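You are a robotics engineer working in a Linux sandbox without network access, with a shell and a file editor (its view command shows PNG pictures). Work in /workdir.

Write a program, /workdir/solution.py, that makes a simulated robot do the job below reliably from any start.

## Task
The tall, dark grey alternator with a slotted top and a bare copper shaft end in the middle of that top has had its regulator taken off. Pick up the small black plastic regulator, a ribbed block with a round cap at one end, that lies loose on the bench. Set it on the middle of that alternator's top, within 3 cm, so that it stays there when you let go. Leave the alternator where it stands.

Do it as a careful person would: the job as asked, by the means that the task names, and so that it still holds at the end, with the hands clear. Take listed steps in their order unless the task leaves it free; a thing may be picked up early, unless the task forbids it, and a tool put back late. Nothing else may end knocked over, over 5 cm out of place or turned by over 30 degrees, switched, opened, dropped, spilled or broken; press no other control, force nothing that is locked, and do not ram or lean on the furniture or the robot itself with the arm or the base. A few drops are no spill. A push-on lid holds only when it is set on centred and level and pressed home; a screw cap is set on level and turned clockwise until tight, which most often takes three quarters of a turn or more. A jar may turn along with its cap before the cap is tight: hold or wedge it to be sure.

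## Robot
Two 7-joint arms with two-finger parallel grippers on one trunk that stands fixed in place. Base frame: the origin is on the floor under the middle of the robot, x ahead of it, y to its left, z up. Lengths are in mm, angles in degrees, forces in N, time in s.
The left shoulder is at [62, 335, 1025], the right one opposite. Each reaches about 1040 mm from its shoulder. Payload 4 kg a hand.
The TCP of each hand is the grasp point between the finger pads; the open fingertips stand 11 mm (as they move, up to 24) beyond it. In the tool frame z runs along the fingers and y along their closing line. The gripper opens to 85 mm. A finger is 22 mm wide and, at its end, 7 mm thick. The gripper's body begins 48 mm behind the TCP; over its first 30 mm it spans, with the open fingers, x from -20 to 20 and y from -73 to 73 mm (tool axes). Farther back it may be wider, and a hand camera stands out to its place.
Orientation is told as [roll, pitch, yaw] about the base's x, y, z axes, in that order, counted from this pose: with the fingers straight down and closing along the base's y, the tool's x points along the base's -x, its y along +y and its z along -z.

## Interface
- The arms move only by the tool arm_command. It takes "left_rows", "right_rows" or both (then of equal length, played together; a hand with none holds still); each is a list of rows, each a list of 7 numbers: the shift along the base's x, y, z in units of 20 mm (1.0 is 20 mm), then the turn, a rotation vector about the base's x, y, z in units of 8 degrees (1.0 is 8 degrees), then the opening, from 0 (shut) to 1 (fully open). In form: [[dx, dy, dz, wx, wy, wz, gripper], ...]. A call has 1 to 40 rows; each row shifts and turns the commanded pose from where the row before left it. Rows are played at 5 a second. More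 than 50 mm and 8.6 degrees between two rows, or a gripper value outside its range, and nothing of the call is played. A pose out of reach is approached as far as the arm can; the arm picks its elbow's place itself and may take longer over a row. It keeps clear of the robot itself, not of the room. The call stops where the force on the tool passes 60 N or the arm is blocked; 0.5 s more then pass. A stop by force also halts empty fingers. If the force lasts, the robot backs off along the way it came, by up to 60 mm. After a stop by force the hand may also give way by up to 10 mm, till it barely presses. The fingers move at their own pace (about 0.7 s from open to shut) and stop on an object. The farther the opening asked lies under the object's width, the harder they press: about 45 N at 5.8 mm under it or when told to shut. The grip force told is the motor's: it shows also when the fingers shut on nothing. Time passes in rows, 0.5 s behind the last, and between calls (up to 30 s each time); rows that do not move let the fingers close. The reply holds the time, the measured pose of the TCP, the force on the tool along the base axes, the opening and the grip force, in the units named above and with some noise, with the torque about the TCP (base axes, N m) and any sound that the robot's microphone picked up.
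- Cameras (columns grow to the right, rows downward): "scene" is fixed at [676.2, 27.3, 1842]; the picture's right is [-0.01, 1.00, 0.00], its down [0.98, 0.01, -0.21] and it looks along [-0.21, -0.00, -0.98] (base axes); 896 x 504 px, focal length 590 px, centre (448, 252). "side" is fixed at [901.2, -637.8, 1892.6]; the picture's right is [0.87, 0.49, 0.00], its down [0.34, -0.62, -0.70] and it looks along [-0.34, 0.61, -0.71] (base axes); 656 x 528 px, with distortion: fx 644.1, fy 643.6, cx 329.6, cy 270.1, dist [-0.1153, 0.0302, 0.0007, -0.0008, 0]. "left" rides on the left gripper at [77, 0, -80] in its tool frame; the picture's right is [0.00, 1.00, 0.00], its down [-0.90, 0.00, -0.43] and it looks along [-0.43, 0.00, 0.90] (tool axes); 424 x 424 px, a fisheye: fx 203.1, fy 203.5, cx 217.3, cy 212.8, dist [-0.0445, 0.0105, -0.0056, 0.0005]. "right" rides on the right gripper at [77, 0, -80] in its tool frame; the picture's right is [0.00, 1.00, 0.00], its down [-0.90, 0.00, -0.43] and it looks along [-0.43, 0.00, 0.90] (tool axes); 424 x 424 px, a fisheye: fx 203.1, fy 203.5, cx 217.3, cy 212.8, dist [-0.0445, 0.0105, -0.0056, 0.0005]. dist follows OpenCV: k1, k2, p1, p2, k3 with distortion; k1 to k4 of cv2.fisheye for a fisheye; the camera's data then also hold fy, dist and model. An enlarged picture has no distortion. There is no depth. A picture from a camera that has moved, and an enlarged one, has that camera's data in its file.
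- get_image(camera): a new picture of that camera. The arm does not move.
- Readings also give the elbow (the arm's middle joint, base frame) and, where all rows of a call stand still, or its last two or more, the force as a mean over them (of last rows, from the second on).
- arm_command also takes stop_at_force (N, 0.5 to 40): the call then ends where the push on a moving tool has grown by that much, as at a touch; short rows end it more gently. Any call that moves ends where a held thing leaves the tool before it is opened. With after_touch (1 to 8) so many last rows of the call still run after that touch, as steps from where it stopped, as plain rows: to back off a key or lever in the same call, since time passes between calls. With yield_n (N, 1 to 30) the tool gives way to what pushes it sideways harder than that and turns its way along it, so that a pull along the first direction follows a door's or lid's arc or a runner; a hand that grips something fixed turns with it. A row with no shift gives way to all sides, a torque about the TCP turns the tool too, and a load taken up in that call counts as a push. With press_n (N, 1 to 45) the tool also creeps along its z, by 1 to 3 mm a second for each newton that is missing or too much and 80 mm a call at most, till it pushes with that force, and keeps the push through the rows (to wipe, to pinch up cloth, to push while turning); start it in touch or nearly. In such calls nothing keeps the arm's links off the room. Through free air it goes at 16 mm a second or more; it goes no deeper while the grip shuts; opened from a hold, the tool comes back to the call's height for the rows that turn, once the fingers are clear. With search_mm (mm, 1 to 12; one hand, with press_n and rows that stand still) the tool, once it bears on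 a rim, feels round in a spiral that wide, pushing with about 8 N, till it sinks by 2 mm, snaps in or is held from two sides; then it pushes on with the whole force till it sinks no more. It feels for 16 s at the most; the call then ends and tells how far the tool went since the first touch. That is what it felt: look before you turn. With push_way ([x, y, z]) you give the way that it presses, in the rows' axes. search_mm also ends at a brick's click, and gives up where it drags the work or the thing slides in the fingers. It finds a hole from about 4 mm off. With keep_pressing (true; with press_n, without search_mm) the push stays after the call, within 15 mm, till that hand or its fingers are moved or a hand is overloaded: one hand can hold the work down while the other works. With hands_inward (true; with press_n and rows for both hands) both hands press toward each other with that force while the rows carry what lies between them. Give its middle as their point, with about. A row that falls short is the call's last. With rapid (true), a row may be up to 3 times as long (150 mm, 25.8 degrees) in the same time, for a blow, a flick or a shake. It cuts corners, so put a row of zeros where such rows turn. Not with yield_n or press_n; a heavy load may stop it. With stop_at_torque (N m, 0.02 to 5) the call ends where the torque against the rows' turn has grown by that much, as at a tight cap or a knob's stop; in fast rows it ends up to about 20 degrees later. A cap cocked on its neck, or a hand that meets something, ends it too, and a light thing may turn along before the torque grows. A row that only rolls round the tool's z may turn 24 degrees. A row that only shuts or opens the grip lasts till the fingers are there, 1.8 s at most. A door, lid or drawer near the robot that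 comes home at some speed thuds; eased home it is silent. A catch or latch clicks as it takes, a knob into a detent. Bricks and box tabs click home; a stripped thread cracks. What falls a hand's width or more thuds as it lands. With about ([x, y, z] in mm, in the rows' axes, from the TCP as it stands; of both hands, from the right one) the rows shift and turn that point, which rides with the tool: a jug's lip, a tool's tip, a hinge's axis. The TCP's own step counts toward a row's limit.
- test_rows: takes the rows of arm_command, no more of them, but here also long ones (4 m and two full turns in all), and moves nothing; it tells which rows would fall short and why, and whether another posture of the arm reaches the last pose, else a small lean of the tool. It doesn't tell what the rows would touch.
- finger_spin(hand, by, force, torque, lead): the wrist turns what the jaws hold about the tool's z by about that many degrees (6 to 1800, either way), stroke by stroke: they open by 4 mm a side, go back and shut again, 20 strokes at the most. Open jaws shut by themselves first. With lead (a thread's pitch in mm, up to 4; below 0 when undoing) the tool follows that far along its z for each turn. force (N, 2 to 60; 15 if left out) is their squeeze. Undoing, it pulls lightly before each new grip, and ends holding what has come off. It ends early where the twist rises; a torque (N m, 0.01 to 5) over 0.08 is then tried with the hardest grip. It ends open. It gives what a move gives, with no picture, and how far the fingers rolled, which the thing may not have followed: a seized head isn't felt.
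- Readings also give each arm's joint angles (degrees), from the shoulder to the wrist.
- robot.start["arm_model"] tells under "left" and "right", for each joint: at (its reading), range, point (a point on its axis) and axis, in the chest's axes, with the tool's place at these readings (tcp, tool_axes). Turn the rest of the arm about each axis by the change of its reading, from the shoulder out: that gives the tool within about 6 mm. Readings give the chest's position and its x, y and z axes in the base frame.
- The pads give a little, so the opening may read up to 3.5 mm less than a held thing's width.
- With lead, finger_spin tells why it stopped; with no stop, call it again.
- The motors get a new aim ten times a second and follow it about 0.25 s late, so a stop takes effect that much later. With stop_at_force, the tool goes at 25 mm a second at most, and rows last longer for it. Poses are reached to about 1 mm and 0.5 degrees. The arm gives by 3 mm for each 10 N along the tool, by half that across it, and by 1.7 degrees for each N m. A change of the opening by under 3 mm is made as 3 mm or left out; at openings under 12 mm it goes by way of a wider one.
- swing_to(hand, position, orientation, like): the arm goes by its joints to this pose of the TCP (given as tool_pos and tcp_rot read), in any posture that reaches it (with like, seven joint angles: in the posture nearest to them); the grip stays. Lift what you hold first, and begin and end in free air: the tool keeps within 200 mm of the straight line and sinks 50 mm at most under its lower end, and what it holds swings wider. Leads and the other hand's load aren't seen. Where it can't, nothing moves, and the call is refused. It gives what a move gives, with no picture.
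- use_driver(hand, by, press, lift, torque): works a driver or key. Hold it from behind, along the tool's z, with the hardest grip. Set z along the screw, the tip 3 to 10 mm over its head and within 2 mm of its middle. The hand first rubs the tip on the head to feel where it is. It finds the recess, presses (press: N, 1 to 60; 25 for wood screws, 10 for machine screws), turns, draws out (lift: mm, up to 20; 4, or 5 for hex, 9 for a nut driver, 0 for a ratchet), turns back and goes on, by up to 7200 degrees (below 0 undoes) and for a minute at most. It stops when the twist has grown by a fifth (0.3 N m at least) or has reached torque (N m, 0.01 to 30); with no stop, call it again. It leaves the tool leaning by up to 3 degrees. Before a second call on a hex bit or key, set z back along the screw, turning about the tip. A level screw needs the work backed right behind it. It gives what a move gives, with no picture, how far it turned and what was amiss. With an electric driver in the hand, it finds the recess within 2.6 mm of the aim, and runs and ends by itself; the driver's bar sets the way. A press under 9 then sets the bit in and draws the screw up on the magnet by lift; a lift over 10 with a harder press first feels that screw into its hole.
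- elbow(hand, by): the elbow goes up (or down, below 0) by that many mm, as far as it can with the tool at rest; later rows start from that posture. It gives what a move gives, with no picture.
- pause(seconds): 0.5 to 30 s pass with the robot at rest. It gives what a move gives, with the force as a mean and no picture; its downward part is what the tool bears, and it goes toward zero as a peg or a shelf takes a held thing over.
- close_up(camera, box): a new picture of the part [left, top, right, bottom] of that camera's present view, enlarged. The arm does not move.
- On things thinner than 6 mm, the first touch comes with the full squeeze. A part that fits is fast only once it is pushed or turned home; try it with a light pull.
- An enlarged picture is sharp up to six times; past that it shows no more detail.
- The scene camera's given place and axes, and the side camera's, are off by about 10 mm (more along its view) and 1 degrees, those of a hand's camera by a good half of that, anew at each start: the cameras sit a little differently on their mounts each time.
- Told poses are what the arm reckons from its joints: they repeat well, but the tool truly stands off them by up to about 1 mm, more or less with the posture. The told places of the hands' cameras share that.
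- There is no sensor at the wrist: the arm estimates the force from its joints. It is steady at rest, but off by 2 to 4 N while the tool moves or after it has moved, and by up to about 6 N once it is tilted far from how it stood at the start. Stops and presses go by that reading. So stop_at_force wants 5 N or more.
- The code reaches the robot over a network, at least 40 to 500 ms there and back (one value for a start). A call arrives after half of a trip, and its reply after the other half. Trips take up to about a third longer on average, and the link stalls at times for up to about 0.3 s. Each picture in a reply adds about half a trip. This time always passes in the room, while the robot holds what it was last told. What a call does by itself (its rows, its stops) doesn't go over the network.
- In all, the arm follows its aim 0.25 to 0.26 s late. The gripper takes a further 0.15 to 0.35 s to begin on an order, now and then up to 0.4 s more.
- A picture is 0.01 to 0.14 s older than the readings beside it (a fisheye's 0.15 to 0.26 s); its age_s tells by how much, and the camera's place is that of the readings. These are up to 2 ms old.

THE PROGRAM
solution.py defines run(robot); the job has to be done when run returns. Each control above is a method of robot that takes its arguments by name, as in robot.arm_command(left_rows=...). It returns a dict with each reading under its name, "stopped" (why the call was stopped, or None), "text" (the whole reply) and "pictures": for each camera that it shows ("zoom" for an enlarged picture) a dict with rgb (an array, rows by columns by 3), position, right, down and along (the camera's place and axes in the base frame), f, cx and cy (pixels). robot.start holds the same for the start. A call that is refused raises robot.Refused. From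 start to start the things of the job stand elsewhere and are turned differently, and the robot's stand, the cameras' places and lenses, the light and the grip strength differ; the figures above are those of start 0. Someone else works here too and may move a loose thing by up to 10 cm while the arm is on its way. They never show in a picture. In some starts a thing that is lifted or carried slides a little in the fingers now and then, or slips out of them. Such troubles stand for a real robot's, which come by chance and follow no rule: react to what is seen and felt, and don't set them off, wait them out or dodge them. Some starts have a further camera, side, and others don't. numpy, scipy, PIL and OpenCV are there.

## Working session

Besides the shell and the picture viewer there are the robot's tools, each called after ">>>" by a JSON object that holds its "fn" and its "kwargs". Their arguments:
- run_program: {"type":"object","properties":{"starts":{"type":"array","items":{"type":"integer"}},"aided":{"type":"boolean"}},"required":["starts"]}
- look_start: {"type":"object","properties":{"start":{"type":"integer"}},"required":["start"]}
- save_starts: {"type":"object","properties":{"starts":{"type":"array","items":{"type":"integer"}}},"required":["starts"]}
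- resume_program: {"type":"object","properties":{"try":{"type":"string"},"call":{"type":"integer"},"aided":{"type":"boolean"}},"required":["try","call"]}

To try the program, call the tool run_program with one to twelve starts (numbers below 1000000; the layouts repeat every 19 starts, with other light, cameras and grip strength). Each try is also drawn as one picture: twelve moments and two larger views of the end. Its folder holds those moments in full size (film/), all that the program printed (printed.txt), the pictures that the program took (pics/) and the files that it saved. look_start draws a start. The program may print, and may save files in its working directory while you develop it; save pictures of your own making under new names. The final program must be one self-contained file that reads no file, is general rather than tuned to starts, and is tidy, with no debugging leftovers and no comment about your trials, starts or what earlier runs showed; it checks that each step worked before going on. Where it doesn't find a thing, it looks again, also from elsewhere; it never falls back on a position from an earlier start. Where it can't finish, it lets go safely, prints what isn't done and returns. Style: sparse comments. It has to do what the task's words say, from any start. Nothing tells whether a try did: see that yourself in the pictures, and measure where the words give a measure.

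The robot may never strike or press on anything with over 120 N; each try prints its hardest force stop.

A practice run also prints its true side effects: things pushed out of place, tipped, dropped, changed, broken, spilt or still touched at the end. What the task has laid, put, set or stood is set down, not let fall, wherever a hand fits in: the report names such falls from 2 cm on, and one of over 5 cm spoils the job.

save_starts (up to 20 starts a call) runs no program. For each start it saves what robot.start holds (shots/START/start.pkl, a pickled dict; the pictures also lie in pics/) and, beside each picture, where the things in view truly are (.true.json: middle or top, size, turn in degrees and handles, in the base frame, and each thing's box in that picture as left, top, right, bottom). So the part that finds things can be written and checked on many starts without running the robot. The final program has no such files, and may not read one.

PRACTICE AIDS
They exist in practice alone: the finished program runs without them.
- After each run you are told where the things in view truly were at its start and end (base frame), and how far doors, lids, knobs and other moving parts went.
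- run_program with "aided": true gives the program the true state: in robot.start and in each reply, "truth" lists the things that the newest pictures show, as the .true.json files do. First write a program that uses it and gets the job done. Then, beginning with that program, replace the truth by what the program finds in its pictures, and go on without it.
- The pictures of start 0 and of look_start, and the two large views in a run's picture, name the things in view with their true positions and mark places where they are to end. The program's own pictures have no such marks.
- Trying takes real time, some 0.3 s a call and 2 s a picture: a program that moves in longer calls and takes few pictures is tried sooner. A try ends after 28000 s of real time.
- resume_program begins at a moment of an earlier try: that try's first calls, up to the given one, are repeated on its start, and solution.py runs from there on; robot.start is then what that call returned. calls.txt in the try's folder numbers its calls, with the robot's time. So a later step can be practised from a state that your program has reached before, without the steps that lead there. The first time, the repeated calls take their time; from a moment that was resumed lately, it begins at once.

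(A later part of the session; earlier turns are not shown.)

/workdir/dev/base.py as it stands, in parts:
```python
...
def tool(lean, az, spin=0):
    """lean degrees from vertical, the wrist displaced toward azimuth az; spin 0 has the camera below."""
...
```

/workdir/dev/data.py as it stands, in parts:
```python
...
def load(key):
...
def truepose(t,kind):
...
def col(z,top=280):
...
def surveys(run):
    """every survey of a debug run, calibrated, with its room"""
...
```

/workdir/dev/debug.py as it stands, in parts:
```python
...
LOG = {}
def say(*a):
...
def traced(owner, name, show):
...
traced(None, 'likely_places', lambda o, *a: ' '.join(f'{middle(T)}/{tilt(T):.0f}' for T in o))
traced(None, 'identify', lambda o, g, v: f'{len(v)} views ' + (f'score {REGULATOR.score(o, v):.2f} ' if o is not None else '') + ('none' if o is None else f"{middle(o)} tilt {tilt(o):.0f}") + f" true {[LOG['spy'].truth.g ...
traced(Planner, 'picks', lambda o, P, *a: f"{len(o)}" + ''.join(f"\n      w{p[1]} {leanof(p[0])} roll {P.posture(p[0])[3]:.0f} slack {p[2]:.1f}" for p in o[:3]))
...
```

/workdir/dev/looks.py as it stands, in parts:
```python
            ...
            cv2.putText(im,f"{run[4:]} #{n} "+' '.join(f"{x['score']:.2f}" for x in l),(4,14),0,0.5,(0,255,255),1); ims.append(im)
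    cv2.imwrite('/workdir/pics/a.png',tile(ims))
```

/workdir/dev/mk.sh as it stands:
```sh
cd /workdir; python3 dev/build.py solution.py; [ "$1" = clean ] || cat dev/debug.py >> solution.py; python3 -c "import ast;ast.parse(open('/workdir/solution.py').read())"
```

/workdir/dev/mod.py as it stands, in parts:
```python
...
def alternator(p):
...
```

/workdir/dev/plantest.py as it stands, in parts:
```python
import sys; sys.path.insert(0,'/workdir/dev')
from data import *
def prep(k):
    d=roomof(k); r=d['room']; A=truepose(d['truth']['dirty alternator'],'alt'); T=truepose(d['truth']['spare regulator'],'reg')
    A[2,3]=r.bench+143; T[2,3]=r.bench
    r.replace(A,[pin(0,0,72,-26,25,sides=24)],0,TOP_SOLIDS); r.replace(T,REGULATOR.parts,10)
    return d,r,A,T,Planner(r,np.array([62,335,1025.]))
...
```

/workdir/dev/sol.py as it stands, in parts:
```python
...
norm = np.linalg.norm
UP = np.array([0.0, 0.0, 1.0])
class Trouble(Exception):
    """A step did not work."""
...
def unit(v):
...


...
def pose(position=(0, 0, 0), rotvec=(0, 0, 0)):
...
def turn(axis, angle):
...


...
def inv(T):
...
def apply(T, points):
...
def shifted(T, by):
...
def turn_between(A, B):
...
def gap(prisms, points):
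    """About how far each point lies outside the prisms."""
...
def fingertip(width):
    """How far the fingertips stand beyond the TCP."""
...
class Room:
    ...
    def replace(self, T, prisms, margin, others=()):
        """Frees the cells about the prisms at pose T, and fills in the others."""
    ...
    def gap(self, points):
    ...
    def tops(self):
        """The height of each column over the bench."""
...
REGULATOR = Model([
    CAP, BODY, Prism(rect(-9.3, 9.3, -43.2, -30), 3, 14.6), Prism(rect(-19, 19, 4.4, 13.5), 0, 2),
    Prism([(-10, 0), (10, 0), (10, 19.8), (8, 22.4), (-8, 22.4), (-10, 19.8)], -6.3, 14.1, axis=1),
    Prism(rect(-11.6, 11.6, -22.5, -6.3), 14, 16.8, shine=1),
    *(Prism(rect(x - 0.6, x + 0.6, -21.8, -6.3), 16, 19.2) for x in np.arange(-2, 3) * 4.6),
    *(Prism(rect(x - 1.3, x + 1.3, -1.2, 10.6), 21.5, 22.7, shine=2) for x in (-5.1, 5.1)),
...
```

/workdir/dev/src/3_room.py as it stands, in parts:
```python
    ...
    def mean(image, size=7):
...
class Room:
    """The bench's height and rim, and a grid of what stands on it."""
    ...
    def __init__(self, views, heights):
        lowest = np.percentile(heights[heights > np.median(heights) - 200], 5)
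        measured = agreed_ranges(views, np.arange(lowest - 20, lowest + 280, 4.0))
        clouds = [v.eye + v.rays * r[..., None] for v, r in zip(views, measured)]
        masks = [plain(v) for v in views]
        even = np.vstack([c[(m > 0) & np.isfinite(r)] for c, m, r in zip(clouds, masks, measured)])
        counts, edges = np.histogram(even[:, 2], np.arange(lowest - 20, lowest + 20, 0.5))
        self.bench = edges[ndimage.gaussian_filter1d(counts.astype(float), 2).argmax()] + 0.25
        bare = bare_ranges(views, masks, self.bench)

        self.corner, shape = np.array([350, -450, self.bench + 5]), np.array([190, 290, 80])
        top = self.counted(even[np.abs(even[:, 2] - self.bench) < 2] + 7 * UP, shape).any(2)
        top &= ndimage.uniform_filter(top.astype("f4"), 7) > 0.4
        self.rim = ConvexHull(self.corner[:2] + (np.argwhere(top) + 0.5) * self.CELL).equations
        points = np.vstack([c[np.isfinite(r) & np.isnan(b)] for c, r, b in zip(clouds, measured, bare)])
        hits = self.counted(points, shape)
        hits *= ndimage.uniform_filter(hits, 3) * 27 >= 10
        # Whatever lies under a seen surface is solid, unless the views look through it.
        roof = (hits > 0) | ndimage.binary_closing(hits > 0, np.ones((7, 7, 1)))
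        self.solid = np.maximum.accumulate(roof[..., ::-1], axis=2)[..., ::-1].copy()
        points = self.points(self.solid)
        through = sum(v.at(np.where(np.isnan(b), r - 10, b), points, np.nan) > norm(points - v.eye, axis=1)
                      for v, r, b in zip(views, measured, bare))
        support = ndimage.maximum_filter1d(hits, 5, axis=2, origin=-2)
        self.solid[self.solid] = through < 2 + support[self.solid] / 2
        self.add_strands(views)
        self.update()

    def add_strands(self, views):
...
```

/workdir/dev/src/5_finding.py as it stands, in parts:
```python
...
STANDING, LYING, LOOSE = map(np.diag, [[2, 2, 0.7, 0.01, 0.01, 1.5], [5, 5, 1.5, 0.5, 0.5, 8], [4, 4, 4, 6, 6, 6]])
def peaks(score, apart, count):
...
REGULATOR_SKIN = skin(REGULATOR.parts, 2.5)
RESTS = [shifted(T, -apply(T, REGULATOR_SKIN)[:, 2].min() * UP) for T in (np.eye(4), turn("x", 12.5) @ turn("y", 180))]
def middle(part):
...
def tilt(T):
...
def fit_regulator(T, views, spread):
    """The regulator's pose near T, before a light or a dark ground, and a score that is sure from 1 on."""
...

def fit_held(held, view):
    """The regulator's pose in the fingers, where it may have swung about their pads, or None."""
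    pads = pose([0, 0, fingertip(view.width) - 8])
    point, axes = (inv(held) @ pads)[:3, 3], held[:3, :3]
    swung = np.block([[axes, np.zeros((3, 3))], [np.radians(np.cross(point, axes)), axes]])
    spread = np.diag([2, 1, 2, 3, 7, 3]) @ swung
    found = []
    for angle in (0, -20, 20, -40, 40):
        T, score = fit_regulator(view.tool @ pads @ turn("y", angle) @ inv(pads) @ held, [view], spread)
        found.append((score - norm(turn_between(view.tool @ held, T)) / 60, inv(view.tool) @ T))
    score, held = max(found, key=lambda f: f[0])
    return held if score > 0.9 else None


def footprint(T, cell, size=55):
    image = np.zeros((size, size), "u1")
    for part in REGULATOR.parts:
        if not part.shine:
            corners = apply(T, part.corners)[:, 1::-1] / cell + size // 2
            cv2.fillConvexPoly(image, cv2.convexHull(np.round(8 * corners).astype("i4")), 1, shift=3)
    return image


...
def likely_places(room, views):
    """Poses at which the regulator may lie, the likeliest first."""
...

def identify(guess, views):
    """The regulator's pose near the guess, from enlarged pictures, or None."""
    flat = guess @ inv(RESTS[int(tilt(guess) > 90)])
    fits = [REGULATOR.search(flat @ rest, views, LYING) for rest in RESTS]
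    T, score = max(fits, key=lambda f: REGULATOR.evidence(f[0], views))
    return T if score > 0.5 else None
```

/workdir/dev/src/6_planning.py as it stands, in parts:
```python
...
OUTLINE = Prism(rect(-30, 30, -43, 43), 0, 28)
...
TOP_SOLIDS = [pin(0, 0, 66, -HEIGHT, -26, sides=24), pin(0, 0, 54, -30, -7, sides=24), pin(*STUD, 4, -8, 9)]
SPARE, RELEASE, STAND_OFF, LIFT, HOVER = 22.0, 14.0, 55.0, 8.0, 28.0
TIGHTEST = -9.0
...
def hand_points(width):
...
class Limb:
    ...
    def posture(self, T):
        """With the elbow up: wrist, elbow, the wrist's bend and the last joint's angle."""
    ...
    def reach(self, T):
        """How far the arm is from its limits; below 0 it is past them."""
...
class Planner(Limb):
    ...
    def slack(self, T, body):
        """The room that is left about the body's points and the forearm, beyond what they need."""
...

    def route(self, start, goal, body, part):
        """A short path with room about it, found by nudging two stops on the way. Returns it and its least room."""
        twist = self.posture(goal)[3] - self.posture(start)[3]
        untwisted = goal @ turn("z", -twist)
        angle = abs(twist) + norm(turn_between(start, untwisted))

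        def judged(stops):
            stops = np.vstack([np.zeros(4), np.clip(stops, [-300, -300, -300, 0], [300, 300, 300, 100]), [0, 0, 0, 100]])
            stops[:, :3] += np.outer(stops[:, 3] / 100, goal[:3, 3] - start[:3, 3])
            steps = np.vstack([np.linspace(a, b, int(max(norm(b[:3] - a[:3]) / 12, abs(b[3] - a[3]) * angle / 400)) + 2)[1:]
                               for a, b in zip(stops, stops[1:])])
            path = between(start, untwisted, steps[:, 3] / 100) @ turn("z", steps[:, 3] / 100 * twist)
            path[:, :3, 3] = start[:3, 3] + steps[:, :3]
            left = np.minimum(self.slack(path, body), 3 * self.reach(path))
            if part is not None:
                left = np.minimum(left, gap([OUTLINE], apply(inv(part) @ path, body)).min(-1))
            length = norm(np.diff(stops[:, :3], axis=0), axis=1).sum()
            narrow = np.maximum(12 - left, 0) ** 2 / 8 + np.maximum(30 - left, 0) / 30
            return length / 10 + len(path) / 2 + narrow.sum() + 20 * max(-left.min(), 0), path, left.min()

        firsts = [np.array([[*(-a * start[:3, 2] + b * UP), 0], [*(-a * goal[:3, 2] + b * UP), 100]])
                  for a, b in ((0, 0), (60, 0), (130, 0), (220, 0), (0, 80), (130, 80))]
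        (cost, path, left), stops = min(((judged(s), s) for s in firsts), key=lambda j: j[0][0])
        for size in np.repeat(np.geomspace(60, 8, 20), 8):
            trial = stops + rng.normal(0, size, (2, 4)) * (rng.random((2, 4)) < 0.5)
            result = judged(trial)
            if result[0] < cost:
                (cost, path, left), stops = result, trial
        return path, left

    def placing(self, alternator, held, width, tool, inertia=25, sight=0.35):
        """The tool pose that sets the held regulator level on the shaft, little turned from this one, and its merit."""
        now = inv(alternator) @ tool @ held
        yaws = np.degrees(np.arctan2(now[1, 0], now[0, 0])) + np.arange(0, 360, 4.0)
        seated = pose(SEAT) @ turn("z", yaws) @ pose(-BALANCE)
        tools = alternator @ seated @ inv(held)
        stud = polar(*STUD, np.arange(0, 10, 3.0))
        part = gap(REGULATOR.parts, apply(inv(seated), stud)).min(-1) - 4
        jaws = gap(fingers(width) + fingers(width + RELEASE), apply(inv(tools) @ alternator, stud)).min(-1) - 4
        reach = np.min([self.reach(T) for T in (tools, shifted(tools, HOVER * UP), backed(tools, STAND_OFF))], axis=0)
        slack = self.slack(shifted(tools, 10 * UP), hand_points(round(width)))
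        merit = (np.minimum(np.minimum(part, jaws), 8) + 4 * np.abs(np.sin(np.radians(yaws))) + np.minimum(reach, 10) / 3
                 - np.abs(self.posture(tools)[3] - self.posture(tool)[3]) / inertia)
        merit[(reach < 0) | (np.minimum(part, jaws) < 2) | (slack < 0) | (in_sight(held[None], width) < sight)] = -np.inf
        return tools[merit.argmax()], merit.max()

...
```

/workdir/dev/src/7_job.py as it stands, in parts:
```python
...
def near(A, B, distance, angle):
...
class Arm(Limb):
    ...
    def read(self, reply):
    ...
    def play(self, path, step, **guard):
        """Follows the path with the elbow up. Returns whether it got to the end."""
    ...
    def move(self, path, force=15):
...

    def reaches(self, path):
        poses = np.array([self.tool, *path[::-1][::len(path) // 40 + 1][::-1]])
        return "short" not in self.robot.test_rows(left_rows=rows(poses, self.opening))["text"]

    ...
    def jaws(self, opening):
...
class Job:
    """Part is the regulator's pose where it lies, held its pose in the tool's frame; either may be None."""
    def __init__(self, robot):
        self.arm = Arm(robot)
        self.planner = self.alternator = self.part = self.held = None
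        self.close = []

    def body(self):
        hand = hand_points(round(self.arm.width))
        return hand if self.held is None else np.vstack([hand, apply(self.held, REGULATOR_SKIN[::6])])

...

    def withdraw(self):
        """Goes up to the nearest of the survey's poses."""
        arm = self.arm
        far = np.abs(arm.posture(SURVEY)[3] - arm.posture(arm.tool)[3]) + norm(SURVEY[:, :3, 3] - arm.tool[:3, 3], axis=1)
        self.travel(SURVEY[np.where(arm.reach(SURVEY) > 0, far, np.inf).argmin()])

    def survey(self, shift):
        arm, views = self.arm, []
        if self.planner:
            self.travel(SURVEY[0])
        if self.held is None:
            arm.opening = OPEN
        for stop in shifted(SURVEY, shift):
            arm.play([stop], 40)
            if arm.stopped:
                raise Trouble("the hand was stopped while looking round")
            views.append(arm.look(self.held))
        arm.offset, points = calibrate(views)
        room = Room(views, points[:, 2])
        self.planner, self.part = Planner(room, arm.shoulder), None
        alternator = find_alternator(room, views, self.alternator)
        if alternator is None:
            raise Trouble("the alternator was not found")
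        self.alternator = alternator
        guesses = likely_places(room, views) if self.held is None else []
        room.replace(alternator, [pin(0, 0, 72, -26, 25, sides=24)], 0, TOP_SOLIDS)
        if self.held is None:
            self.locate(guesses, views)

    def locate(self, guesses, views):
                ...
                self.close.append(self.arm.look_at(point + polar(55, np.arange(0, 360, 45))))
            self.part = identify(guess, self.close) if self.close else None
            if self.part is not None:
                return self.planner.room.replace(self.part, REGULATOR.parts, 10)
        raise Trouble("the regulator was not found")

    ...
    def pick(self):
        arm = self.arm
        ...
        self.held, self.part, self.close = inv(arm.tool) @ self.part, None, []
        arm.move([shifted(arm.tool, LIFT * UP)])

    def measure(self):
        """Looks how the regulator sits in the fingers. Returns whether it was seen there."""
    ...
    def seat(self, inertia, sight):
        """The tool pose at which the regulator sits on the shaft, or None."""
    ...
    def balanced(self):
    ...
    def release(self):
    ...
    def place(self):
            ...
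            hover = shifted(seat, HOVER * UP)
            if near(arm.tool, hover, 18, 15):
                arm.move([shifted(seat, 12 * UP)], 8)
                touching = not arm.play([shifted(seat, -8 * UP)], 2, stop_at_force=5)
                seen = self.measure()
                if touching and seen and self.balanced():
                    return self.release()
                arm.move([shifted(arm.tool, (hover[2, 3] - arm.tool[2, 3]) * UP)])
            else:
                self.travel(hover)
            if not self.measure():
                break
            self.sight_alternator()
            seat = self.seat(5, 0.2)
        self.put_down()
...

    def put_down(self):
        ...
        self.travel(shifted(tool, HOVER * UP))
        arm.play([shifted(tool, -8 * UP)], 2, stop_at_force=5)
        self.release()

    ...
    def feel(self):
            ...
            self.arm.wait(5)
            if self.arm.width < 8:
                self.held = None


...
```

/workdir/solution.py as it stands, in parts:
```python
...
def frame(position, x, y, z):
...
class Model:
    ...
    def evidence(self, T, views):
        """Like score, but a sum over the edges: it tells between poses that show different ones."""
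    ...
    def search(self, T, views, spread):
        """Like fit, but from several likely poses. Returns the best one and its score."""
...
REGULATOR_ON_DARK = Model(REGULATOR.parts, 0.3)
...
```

```bash
cd /workdir; python3 - <<'EOF'
p='dev/src/5_finding.py'; s=open(p).read()
a=s.index('def fit_held'); b=s.index('def footprint')
s=s[:a]+'''def fit_held(held, view):
    """The regulator's pose in the fingers, where it may have swung about their pads or slid down them, or None."""
    pads, was = pose([0, 0, fingertip(view.width) - 8]), view.tool @ held
    point, axes = (inv(held) @ pads)[:3, 3], held[:3, :3]
    spread = np.diag([2.5, 1, 2.5, 3, 7, 3]) @ np.block([[axes, 0 * axes], [np.radians(np.cross(point, axes)), axes]])
    slides = pose(np.outer([0, 7, 14, 21], -unit(view.tool[2, :3] * [1, 0, 1])))
    swings = pads @ turn("y", np.array([-20, 20, -40, 40])) @ inv(pads)
    found = [fit_regulator(view.tool @ change @ held, [view], spread) for change in (*slides, *swings)]
    T, score = max(found, key=lambda f: f[1] - norm(turn_between(was, f[0])) / 60 - norm(middle(f[0]) - middle(was)) / 150)
    return inv(view.tool) @ T if score > 1 else None


'''+s[b:]
open(p,'w').write(s)

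p='dev/src/6_planning.py'; s=open(p).read()
s=s.replace('SPARE, RELEASE, STAND_OFF, LIFT, HOVER = 22.0, 14.0, 55.0, 8.0, 28.0','SPARE, RELEASE, STAND_OFF, LIFT, HOVER, SAG = 22.0, 14.0, 55.0, 8.0, 36.0, 18.0')
s=s.replace('''    def route(self, start, goal, body, part):''','''    def route(self, start, goal, body, part=None, load=None):''')
s=s.replace('''                left = np.minimum(left, gap([OUTLINE], apply(inv(part) @ path, body)).min(-1))
''','''                left = np.minimum(left, gap([OUTLINE], apply(inv(part) @ path, body)).min(-1))
            if load is not None:
                sag = np.clip(path[:, 2, 3] - start[2, 3], 0, SAG)
                left = np.minimum(left, self.slack(shifted(path, -np.outer(sag, UP)), load))
''')
s=s.replace('''                 - np.abs(self.posture(tools)[3] - self.posture(tool)[3]) / inertia)''','''                 - np.maximum(np.abs(self.posture(tools)[3] - self.posture(tool)[3]), norm(turn_between(tool, tools), axis=1)) / inertia)''')
s=s.replace('''    def placing(''','''    def risen(self, tool, body):
        """The tool, lifted straight up as far as it keeps its room."""
        poses = shifted(tool, np.outer(np.arange(LIFT, 130, 6), UP))
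        left = np.minimum(self.slack(poses, body), self.reach(poses))
        return poses[max(np.cumprod(left >= min(left[0], 8)).sum() - 1, 0)]

    def placing(''')
open(p,'w').write(s)

p='dev/src/7_job.py'; s=open(p).read()
a=s.index('    def body(self)'); b=s.index('    def withdraw')
s=s[:a]+'''    def load(self):
        return None if self.held is None else apply(self.held, REGULATOR_SKIN[::6])

    def body(self):
        hand = hand_points(round(self.arm.width))
        return hand if self.held is None else np.vstack([hand, self.load()])

    def travel(self, goal):
        start, body = self.arm.tool, self.body()
        path, left = self.planner.route(start, goal, body, self.part, self.load())
        if left < min(TIGHTEST, self.planner.slack(start, body) - 3):
            raise Trouble("there is no free way for the hand")
        self.arm.move(path)

'''+s[b:]
s=s.replace('''        arm.move([shifted(arm.tool, LIFT * UP)])
''','''        arm.move([self.planner.risen(arm.tool, self.body())])
''')
s=s.replace('''            if near(arm.tool, hover, 18, 15):
                arm.move([shifted(seat, 12 * UP)], 8)
                touching = not arm.play([shifted(seat, -8 * UP)], 2, stop_at_force=5)
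                seen = self.measure()
                if touching and seen and self.balanced():
                    return self.release()
                arm.move([shifted(arm.tool, (hover[2, 3] - arm.tool[2, 3]) * UP)])
            else:
                self.travel(hover)
''','''            if near(arm.tool, hover, 22, 18):
                arm.move([hover])
                if arm.lower(seat) and self.measure() and self.balanced():
                    return self.release()
                arm.move([hover])
            else:
                self.travel(hover)
''')
s=s.replace('self.seat(5, 0.2)','self.seat(3, 0.2)')
s=s.replace('''        arm.play([shifted(tool, -8 * UP)], 2, stop_at_force=5)
''','''        arm.lower(tool)
''')
s=s.replace('''    def reaches(self''','''    def lower(self, T):
        """Sinks slowly to a little under T. Returns whether it met something."""
        return not self.play([shifted(T, -8 * UP)], 2, stop_at_force=5)

    def reaches(self''')
open(p,'w').write(s)
EOF
python3 /tmp/t10.py 021_start18 020_start14
```

```text
== 021_start18
70 old err [-6.8  1.5  7.1] new err [-0.9 -0.6  0.1] tilt 1/1 yaw 66/66.0 sight 0.92 scores 0.55 0.87 5.3s
75 old err [-3.3 -1.9  3.3] new err [-0.5 -1.3 -0.7] tilt 12/11 yaw 90/90.0 sight 0.92 scores 0.39 0.87 6.0s
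80 old err [-1.3 -0.7  0.3] new err [-0.2 -0.7 -2.4] tilt 1/1 yaw 65/65.0 sight 0.92 scores 0.59 0.84 6.0s
85 old err [-0.9 -0.6 -0.2] new err [-0.6 -0.5 -1. ] tilt 3/1 yaw 85/85.0 sight 0.92 scores 0.49 0.87 5.5s
91 old err [-0.9 -0.8 -0.7] new err [-0.7 -0.8 -0.7] tilt 4/3 yaw 85/85.0 sight 0.92 scores 0.47 0.87 5.9s
95 old err [-0.3 -1.1 -0.7] new err [-0.4 -1.1 -0.5] tilt 4/3 yaw 85/85.0 sight 0.92 scores 0.53 0.87 5.7s
100 old err [-0.9 -0.9 -1. ] new err [-1.  -0.8 -0.9] tilt 1/2 yaw 69/69.0 sight 0.92 scores 0.61 0.88 5.7s
241 old err [-1.1 -1.  -0.1] new err [-1.1 -1.  -0. ] tilt 5/4 yaw 70/70.0 sight 1.00 scores 0.56 0.85 5.2s
247 old err [-1.2 -0.4  1.3] new err [-1.2 -0.4  1.4] tilt 4/2 yaw 67/67.0 sight 1.00 scores 0.61 0.87 5.8s
== 020_start14
65 none
71 none
```

```bash
cd /workdir; python3 - <<'EOF'
p='dev/src/7_job.py'; s=open(p).read()
s=s.replace('''        """Sinks slowly to a little under T. Returns whether it met something."""
        return not self.play(''','''        """Sinks slowly to a little under T, or till it meets something."""
        self.play(''')
s=s.replace('''                if arm.lower(seat) and self.measure() and self.balanced():''','''                arm.lower(seat)
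                if self.measure() and self.balanced():''')
open(p,'w').write(s)
EOF
cat > /tmp/t12.py <<'EOF'
import sys; sys.path.insert(0,'/workdir/dev')
from plantest import *
ims=[]
for run,i in (('013_start8',1),('021_start18',1),('021_start18',2),('018_start5',1)):
    g=surveys(run)[0]; a,b=g(0),g(i); r0,r=a['room'],b['room']
    T=truepose(a['truth']['spare regulator'],'reg'); r0.replace(T,REGULATOR.parts,10)
    new=r.solid&(r0.distance>5)
    im=cv2.resize(col(r.tops()),None,fx=2,fy=2,interpolation=0)//2
    h=cv2.resize(new.sum(2).astype('f4'),None,fx=2,fy=2,interpolation=0)
    im[h>0]=(255,255,255); im[h>10]=(255,0,255)
    c=b['truth']['spare regulator']['centre']; cv2.circle(im,(int((c[1]-r.corner[1])/2),int((c[0]-r.corner[0])/2)),26,(0,0,255),1)
    ims.append(im)
cv2.imwrite('pics/a.png',np.vstack([np.hstack(ims[:2]),np.hstack(ims[2:])]))
EOF
time python3 /tmp/t12.py
```

```text
real	3m4.482s
user	3m42.574s
sys	0m22.164s
```

View /workdir/pics/a.png

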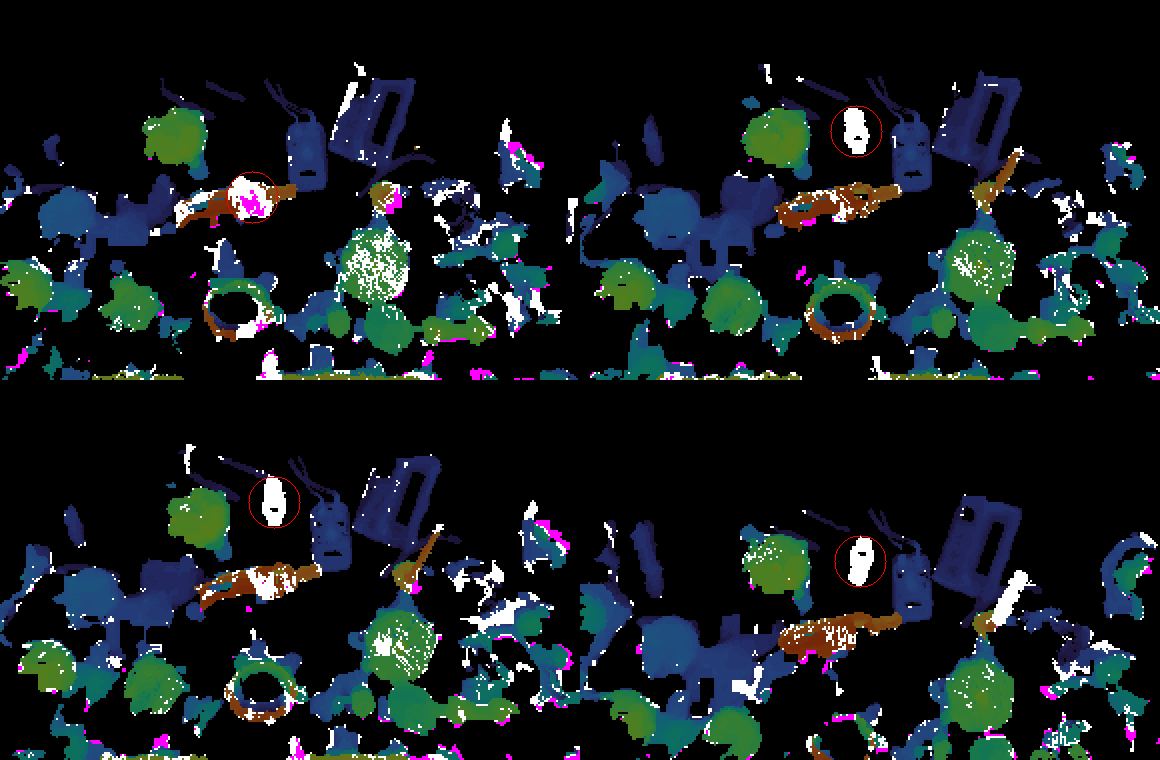

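```bash
cd /workdir; python3 - <<'EOF'
p='dev/src/3_room.py'; s=open(p).read()
s=s.replace('''        self.add_strands(views)
''','''        self.faces = self.solid & (hits > 0)
        self.add_strands(views)
''')
open(p,'w').write(s)

p='dev/src/5_finding.py'; s=open(p).read()
a=s.index('def identify')
s=s[:a]+'''def new_lumps(room, before, near):
    """Poses along the long axes of the lumps that an earlier map lacks; large ones near that point first."""
    cells = room.faces & (before.distance > 5)
    points, found = room.points(cells), []
    for cell in peaks(ndimage.gaussian_filter(cells.astype("f4"), 4) - 0.01, 15, 12):
        centre = room.corner + (cell + 0.5) * room.CELL
        for _ in range(3):
            lump = points[norm(points - centre, axis=1) < 50]
            centre = lump.mean(0)
        way = np.linalg.eigh(np.cov(lump.T))[1][:, 2]
        across = unit(np.cross(way, UP))
        T = frame(centre - 5 * UP, across, way, np.cross(across, way)) @ pose(-14 * UP)
        found.append((min(len(lump), 200) - norm((centre - near)[:2]) / 2, T))
    return [T for size, T in sorted(found, key=lambda f: -f[0])[:3] if size > 0]


def identify(guess, views, bench):
    """The regulator's pose near the guess, from enlarged pictures, or None. It may lie flat or lean on something."""
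    centre, yaw = middle(guess), np.degrees(np.arctan2(guess[1, 1], guess[0, 1]))
    flat = pose([*centre[:2], bench]) @ turn("z", [yaw - 90, yaw + 90])
    fits = [REGULATOR.search(T @ rest, views, LYING) for T in flat for rest in RESTS]
    T, score = max(fits, key=lambda f: REGULATOR.evidence(f[0], views))
    if score > 0.62:
        return T
    about = pose(14 * UP)
    rolled = guess @ about @ turn("y", np.arange(0, 360, 30))[:, None] @ turn("z", [0, 180]) @ inv(about)
    fits = [(model, *model.search(T, views, 1.7 * LOOSE)) for T in rolled.reshape(-1, 4, 4) for model in (REGULATOR, REGULATOR_ON_DARK)]
    fits += [(REGULATOR, T, score)]
    model, T, score = max(fits, key=lambda f: f[0].evidence(f[1], views))
    return T if score > 0.5 else None
'''
open(p,'w').write(s)

p='dev/src/7_job.py'; s=open(p).read()
s=s.replace('''        self.planner = self.alternator = self.part = self.held = None
''','''        self.planner = self.alternator = self.part = self.held = self.lost = None
''')
s=s.replace('''        room = Room(views, points[:, 2])
        self.planner, self.part''','''        room, before = Room(views, points[:, 2]), self.planner and self.planner.room
        self.planner, self.part''')
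s=s.replace('''        guesses = likely_places(room, views) if self.held is None else []
''','''        guesses = likely_places(room, views) if self.held is None else []
        if self.lost:
            guesses = [*guesses[:1], *new_lumps(room, *self.lost), *guesses[1:]]
''').replace('room, before = Room(views, points[:, 2]), self.planner and self.planner.room','room = Room(views, points[:, 2])')
s=s.replace('identify(guess, self.close)','identify(guess, self.close, self.planner.room.bench)')
s=s.replace('''            if self.part is not None:
                return self.planner.room.replace(self.part, REGULATOR.parts, 10)''','''            if self.part is not None:
                self.lost = self.planner.room, middle(self.part)
                return self.planner.room.replace(self.part, REGULATOR.parts, 10)''')
s=s.replace('''            if self.arm.width < 8:
                self.held = None''','''            if self.arm.width < 8:
                self.held, self.lost = None, (self.lost[0], self.arm.tool[:3, 3])''')
open(p,'w').write(s)
p='dev/debug.py'; s=open(p).read()
s=s.replace("traced(None, 'identify', lambda o, g, v: f'{len(v)} views ' + (f'score {REGULATOR.score(o, v):.2f} '","traced(None, 'new_lumps', lambda o, *a: ' '.join(f'{middle(T)}/{tilt(T):.0f}' for T in o))\ntraced(None, 'identify', lambda o, g, v, b: f'#{len(LOG[\"spy\"].data)} {len(v)} views ' + (f'score {REGULATOR.score(o, v):.2f} {REGULATOR_ON_DARK.score(o, v):.2f} '")
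open(p,'w').write(s)
open('dev/drop.py','w').write('''

# ---- practice drops ----
SURVEY_SHIFTS = [(0, 0, 0), (0, 20, 0), (0, 0, 0), (0, -20, 0), (0, 0, 0), (0, 20, 0)]
_place = Job.place
def _drop(job):
    LOG['drops'] = LOG.get('drops', 0) + 1
    if LOG['drops'] > DROPS: return _place(job)
    g = np.random.default_rng(int(abs(LOG['spy'].start['left_tool_pos'][0] * 10)) + LOG['drops'])
    arm, P = job.arm, job.planner
    part = arm.tool @ job.held
    for _ in range(500):
        c = job.alternator[:3, 3]
        if MODE == 'alt': p = c + [*g.uniform(-40, 40, 2), g.uniform(25, 40)]
        else: p = np.array([c[0] + g.uniform(-40, 110), c[1] + g.uniform(70, 280), P.room.bench + g.uniform(60, 110)])
        T = shifted(pose(part[:3, 3], g.normal(0, 10, 3)) @ pose(-part[:3, 3]) @ arm.tool, p - part[:3, 3])
        if P.reach(T) > 5 and P.slack(T, np.vstack([job.body(), hand_points(60)])) > 3: break
    job.travel(T)
    say('DROP from', p)
    arm.jaws(arm.width + 25)
    job.held, job.lost = None, (job.lost[0], arm.tool[:3, 3])
    raise Trouble('practice drop')
Job.place = _drop
''')
EOF
sh dev/mk.sh; (cat dev/drop.py; echo "DROPS, MODE = 3, 'bench'") >> solution.py
```

```text
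(no output)
```

>>> {"fn": "run_program", "kwargs": {"starts": [21,22,23,24], "aided": true}}

```text
start 21: the program ran to its end; ended at 1339 s after 409 calls; force stops 0; side effects: regulator spare tipped; regulator spare was dropped, not set down; spare regulator was let fall 7 cm into its place; picture: runs/022_start21/film.png
truly, at the start (base frame, mm): spare regulator middle [699.0, 95.0, 894.0], turned -178.0 degrees; dirty alternator middle [675.0, -58.0, 956.0], turned -78.0 degrees; red test probe middle [584.0, 51.0, 885.0], turned -22.0 degrees; red test lead middle [551.0, 85.0, 831.0]; black test probe middle [619.0, -11.0, 885.0], turned -26.0 degrees; cross bit middle [613.0, 310.0, 890.0], turned -103.0 degrees; cross bit middle [613.0, 324.0, 890.0], turned -105.0 degrees; red tool tin middle [621.0, 312.0, 892.0], turned -19.0 degrees; black test lead middle [551.0, 54.0, 806.0]; flat bit middle [652.0, 296.0, 890.0], turned -114.0 degrees; hand impact driver middle [659.0, -314.0, 895.0], turned -75.0 degrees
truly, at the end (base frame, mm): spare regulator middle [563.0, 242.0, 890.0], turned -7.0 degrees; dirty alternator middle [675.0, -58.0, 956.0], turned -78.0 degrees; black test probe middle [619.0, -11.0, 885.0], turned -26.0 degrees; red test probe middle [584.0, 51.0, 885.0], turned -22.0 degrees; cordless impact wrench middle [819.0, 43.0, 1013.0], turned 105.0 degrees; vented cover middle [789.0, -105.0, 891.0], turned -82.0 degrees; small nut middle [804.0, -40.0, 882.0], turned -90.0 degrees; red test lead middle [551.0, 85.0, 831.0]; battery release button middle [811.0, 74.0, 914.0], slid to -0.0 (shut 0.0, open 2.0); wrench battery middle [824.0, 26.0, 901.0], turned 105.0 degrees; wrench socket middle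 [787.0, 163.0, 1070.0], turned to 0.0 degrees (shut 0.0, open 360.0); black test lead middle [551.0, 54.0, 806.0]; multimeter dial middle [703.0, 212.0, 915.0], turned to -0.0 degrees (shut -100.0, open 100.0); digital multimeter middle [712.0, 213.0, 901.0], turned -86.0 degrees; yellow hold button middle [728.0, 234.0, 912.0], slid to -0.0 (shut 0.0, open 2.0); hand impact driver middle [659.0, -314.0, 895.0], turned -75.0 degrees
truly, parts that move: wrench socket turns from 0 (shut) to 360 (open) degrees: 0 at the start, 0 to 0 on the way, 0 at the end; battery release button slides from 0 (shut) to 2 (open) mm: -0 at the start, -0 to -0 on the way, -0 at the end; multimeter dial turns from -100 (shut) to 100 (open) degrees: 0 at the start, 0 to 0 on the way, -0 at the end; yellow hold button slides from 0 (shut) to 2 (open) mm: -0 at the start, -0 to -0 on the way, -0 at the end; red spray button slides from 0 (shut) to 2 (open) mm: -0 at the start, -0 to -0 on the way, -0 at the end; wrench trigger slides from 0 (shut) to 7 (open) mm: -0 at the start, -0 to -0 on the way, -0 at the end; red tin lid turns from 0 (shut) to 180 (open) degrees: 180 at the start, 180 to 180 on the way, 180 at the end
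Not yet: the regulator is no longer where it was.
Not yet: practice drop.
Not yet: the regulator was not found.
Not yet: the regulator is no longer where it was.
Not yet: the regulator is no longer where it was.
Not yet: the regulator is no longer where it was.
Not done: the regulator is not known to rest on the middle of the alternator.

start 22: the program ran to its end; ended at 1097 s after 392 calls; force stops 0; side effects: regulator spare was dropped, not set down; spare regulator was let fall 5 cm into its place; picture: runs/022_start22/film.png
truly, at the start (base frame, mm): spare regulator middle [720.0, 95.0, 894.0], turned -9.0 degrees; dirty alternator middle [675.0, -58.0, 956.0], turned -78.0 degrees; red test probe middle [584.0, 51.0, 885.0], turned -22.0 degrees; black test probe middle [619.0, -11.0, 885.0], turned -26.0 degrees; red test lead middle [551.0, 85.0, 831.0]; cross bit middle [613.0, 310.0, 890.0], turned -103.0 degrees; cross bit middle [613.0, 324.0, 890.0], turned -105.0 degrees; red tool tin middle [621.0, 312.0, 892.0], turned -19.0 degrees; black test lead middle [551.0, 54.0, 806.0]; flat bit middle [652.0, 296.0, 890.0], turned -114.0 degrees
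truly, at the end (base frame, mm): spare regulator middle [644.0, 122.0, 894.0], turned 78.0 degrees; dirty alternator middle [675.0, -58.0, 956.0], turned -78.0 degrees; red test probe middle [584.0, 51.0, 885.0], turned -22.0 degrees; multimeter dial middle [703.0, 212.0, 915.0], turned to -0.0 degrees (shut -100.0, open 100.0); red test lead middle [551.0, 85.0, 831.0]; digital multimeter middle [712.0, 213.0, 901.0], turned -87.0 degrees; flat bit middle [652.0, 296.0, 890.0], turned -114.0 degrees; cross bit middle [613.0, 310.0, 890.0], turned -103.0 degrees; red tool tin middle [621.0, 312.0, 892.0], turned -19.0 degrees; flat bit middle [651.0, 307.0, 890.0], turned -117.0 degrees; cross bit middle [613.0, 324.0, 890.0], turned -105.0 degrees; black test probe middle [619.0, -11.0, 885.0], turned -27.0 degrees; black test lead middle [551.0, 55.0, 805.0]; wrench socket middle [787.0, 163.0, 1070.0], turned to 0.0 degrees (shut 0.0, open 360.0); red tin lid middle [641.0, 369.0, 892.0], turned to 180.0 degrees (shut 0.0, open 180.0); cordless impact wrench middle [819.0, 43.0, 1013.0], turned 105.0 degrees
truly, parts that move: wrench trigger slides from 0 (shut) to 7 (open) mm: -0 at the start, -0 to -0 on the way, -0 at the end; wrench socket turns from 0 (shut) to 360 (open) degrees: 0 at the start, 0 to 0 on the way, 0 at the end; multimeter dial turns from -100 (shut) to 100 (open) degrees: 0 at the start, 0 to 0 on the way, -0 at the end; red spray button slides from 0 (shut) to 2 (open) mm: -0 at the start, -0 to -0 on the way, -0 at the end; red tin lid turns from 0 (shut) to 180 (open) degrees: 180 at the start, 180 to 180 on the way, 180 at the end; battery release button slides from 0 (shut) to 2 (open) mm: -0 at the start, -0 to -0 on the way, -0 at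 the end; yellow hold button slides from 0 (shut) to 2 (open) mm: -0 at the start, -0 to -0 on the way, -0 at the end
Not yet: practice drop.
Not yet: practice drop.
Not yet: practice drop.
Not yet: the regulator is no longer where it was.
Not yet: the regulator is no longer where it was.
Not yet: the regulator had to be set down for a new grasp.
Not done: the regulator is not known to rest on the middle of the alternator.

start 23: the program ran to its end; ended at 984 s after 370 calls; force stops 0; side effects: regulator spare tipped; regulator spare was dropped, not set down; spare regulator was let fall 8 cm into its place; picture: runs/022_start23/film.png
truly, at the start (base frame, mm): spare regulator middle [667.0, 99.0, 894.0], turned 8.0 degrees; dirty alternator middle [625.0, -58.0, 956.0], turned -78.0 degrees; red test probe middle [534.0, 51.0, 885.0], turned -22.0 degrees; red test lead middle [501.0, 85.0, 831.0]; cross bit middle [563.0, 310.0, 890.0], turned -103.0 degrees; black test probe middle [569.0, -11.0, 885.0], turned -26.0 degrees; cross bit middle [563.0, 324.0, 890.0], turned -105.0 degrees; red tool tin middle [571.0, 313.0, 892.0], turned -19.0 degrees; wrench socket middle [737.0, 163.0, 1070.0], turned to 0.0 degrees (shut 0.0, open 360.0); hand impact driver middle [609.0, -314.0, 895.0], turned -75.0 degrees; flat bit middle [602.0, 296.0, 890.0], turned -113.0 degrees; multimeter dial middle [653.0, 212.0, 915.0], turned to 0.0 degrees (shut -100.0, open 100.0); flat bit middle [601.0, 307.0, 890.0], turned -117.0 degrees; black test lead middle [501.0, 54.0, 806.0]; digital multimeter middle [662.0, 213.0, 901.0], turned -86.0 degrees; red tin lid middle [591.0, 369.0, 892.0], turned to 180.0 degrees (shut 0.0, open 180.0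)
truly, at the end (base frame, mm): spare regulator middle [653.0, 94.0, 890.0], turned 62.0 degrees; dirty alternator middle [625.0, -58.0, 956.0], turned -78.0 degrees; multimeter dial middle [653.0, 212.0, 915.0], turned to 0.0 degrees (shut -100.0, open 100.0); digital multimeter middle [662.0, 213.0, 901.0], turned -86.0 degrees; red test probe middle [534.0, 51.0, 885.0], turned -22.0 degrees; black test probe middle [569.0, -11.0, 885.0], turned -26.0 degrees; battery release button middle [761.0, 74.0, 914.0], slid to -0.0 (shut 0.0, open 2.0); red test lead middle [501.0, 85.0, 831.0]; wrench socket middle [737.0, 163.0, 1070.0], turned to 0.0 degrees (shut 0.0, open 360.0); flat bit middle [602.0, 296.0, 890.0], turned -113.0 degrees; wrench battery middle [774.0, 27.0, 901.0], turned 105.0 degrees; black test lead middle [501.0, 54.0, 806.0]; cordless impact wrench middle [769.0, 43.0, 1013.0], turned 105.0 degrees; flat bit middle [601.0, 307.0, 890.0], turned -117.0 degrees; cross bit middle [563.0, 310.0, 890.0], turned -103.0 degrees; red tool tin middle [571.0, 313.0, 892.0], turned -19.0 degrees
truly, parts that move: wrench socket turns from 0 (shut) to 360 (open) degrees: 0 at the start, 0 to 0 on the way, 0 at the end; multimeter dial turns from -100 (shut) to 100 (open) degrees: 0 at the start, 0 to 0 on the way, 0 at the end; red tin lid turns from 0 (shut) to 180 (open) degrees: 180 at the start, 180 to 180 on the way, 180 at the end; wrench trigger slides from 0 (shut) to 7 (open) mm: -0 at the start, -0 to -0 on the way, -0 at the end; red spray button slides from 0 (shut) to 2 (open) mm: -0 at the start, -0 to -0 on the way, -0 at the end; battery release button slides from 0 (shut) to 2 (open) mm: -0 at the start, -0 to -0 on the way, -0 at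 the end
Not yet: the regulator is no longer where it was.
Not yet: practice drop.
Not yet: practice drop.
Not yet: the regulator is no longer where it was.
Not yet: the regulator is no longer where it was.
Not yet: the regulator is no longer where it was.
Not done: the regulator is not known to rest on the middle of the alternator.

start 24: the program ran to its end; ended at 1128 s after 371 calls; force stops 0; side effects: regulator spare tipped; regulator spare was dropped, not set down; spare regulator was let fall 5 cm into its place; picture: runs/022_start24/film.png
truly, at the start (base frame, mm): spare regulator middle [744.0, 110.0, 894.0], turned -162.0 degrees; dirty alternator middle [725.0, -58.0, 956.0], turned -78.0 degrees; red test probe middle [634.0, 51.0, 885.0], turned -22.0 degrees
truly, at the end (base frame, mm): spare regulator middle [790.0, 30.0, 890.0], turned 131.0 degrees; dirty alternator middle [725.0, -58.0, 956.0], turned -78.0 degrees; cordless impact wrench middle [869.0, 43.0, 1013.0], turned 105.0 degrees; wrench socket middle [837.0, 163.0, 1070.0], turned to 0.0 degrees (shut 0.0, open 360.0); black test probe middle [669.0, -11.0, 885.0], turned -26.0 degrees; red test probe middle [634.0, 51.0, 885.0], turned -22.0 degrees; battery release button middle [861.0, 74.0, 914.0], slid to -0.0 (shut 0.0, open 2.0); vented cover middle [839.0, -105.0, 891.0], turned -82.0 degrees; multimeter dial middle [753.0, 212.0, 915.0], turned to 0.4 degrees (shut -100.0, open 100.0); red test lead middle [601.0, 85.0, 831.0]; wrench battery middle [874.0, 27.0, 901.0], turned 105.0 degrees; black test lead middle [601.0, 54.0, 806.0]; digital multimeter middle [762.0, 213.0, 901.0], turned -86.0 degrees; yellow hold button middle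 [778.0, 234.0, 912.0], slid to -0.0 (shut 0.0, open 2.0)
truly, parts that move: wrench trigger slides from 0 (shut) to 7 (open) mm: -0 at the start, -0 to -0 on the way, -0 at the end; wrench socket turns from 0 (shut) to 360 (open) degrees: 0 at the start, 0 to 0 on the way, 0 at the end; battery release button slides from 0 (shut) to 2 (open) mm: -0 at the start, -0 to -0 on the way, -0 at the end; multimeter dial turns from -100 (shut) to 100 (open) degrees: 0 at the start, 0 to 0.4 on the way, 0.4 at the end; yellow hold button slides from 0 (shut) to 2 (open) mm: -0 at the start, -0 to -0 on the way, -0 at the end; red spray button slides from 0 (shut) to 2 (open) mm: -0 at the start, -0 to -0 on the way, -0 at the end; red tin lid turns from 0 (shut) to 180 (open) degrees: 180 at the start, 180 to 180 on the way, 180 at the end
Not yet: the hand was stopped on its way.
Not yet: practice drop.
Not yet: the regulator was not found.
Not yet: the regulator was not found.
Not yet: the regulator was not found.
Not yet: the regulator was not found.
Not done: the regulator is not known to rest on the middle of the alternator.
```

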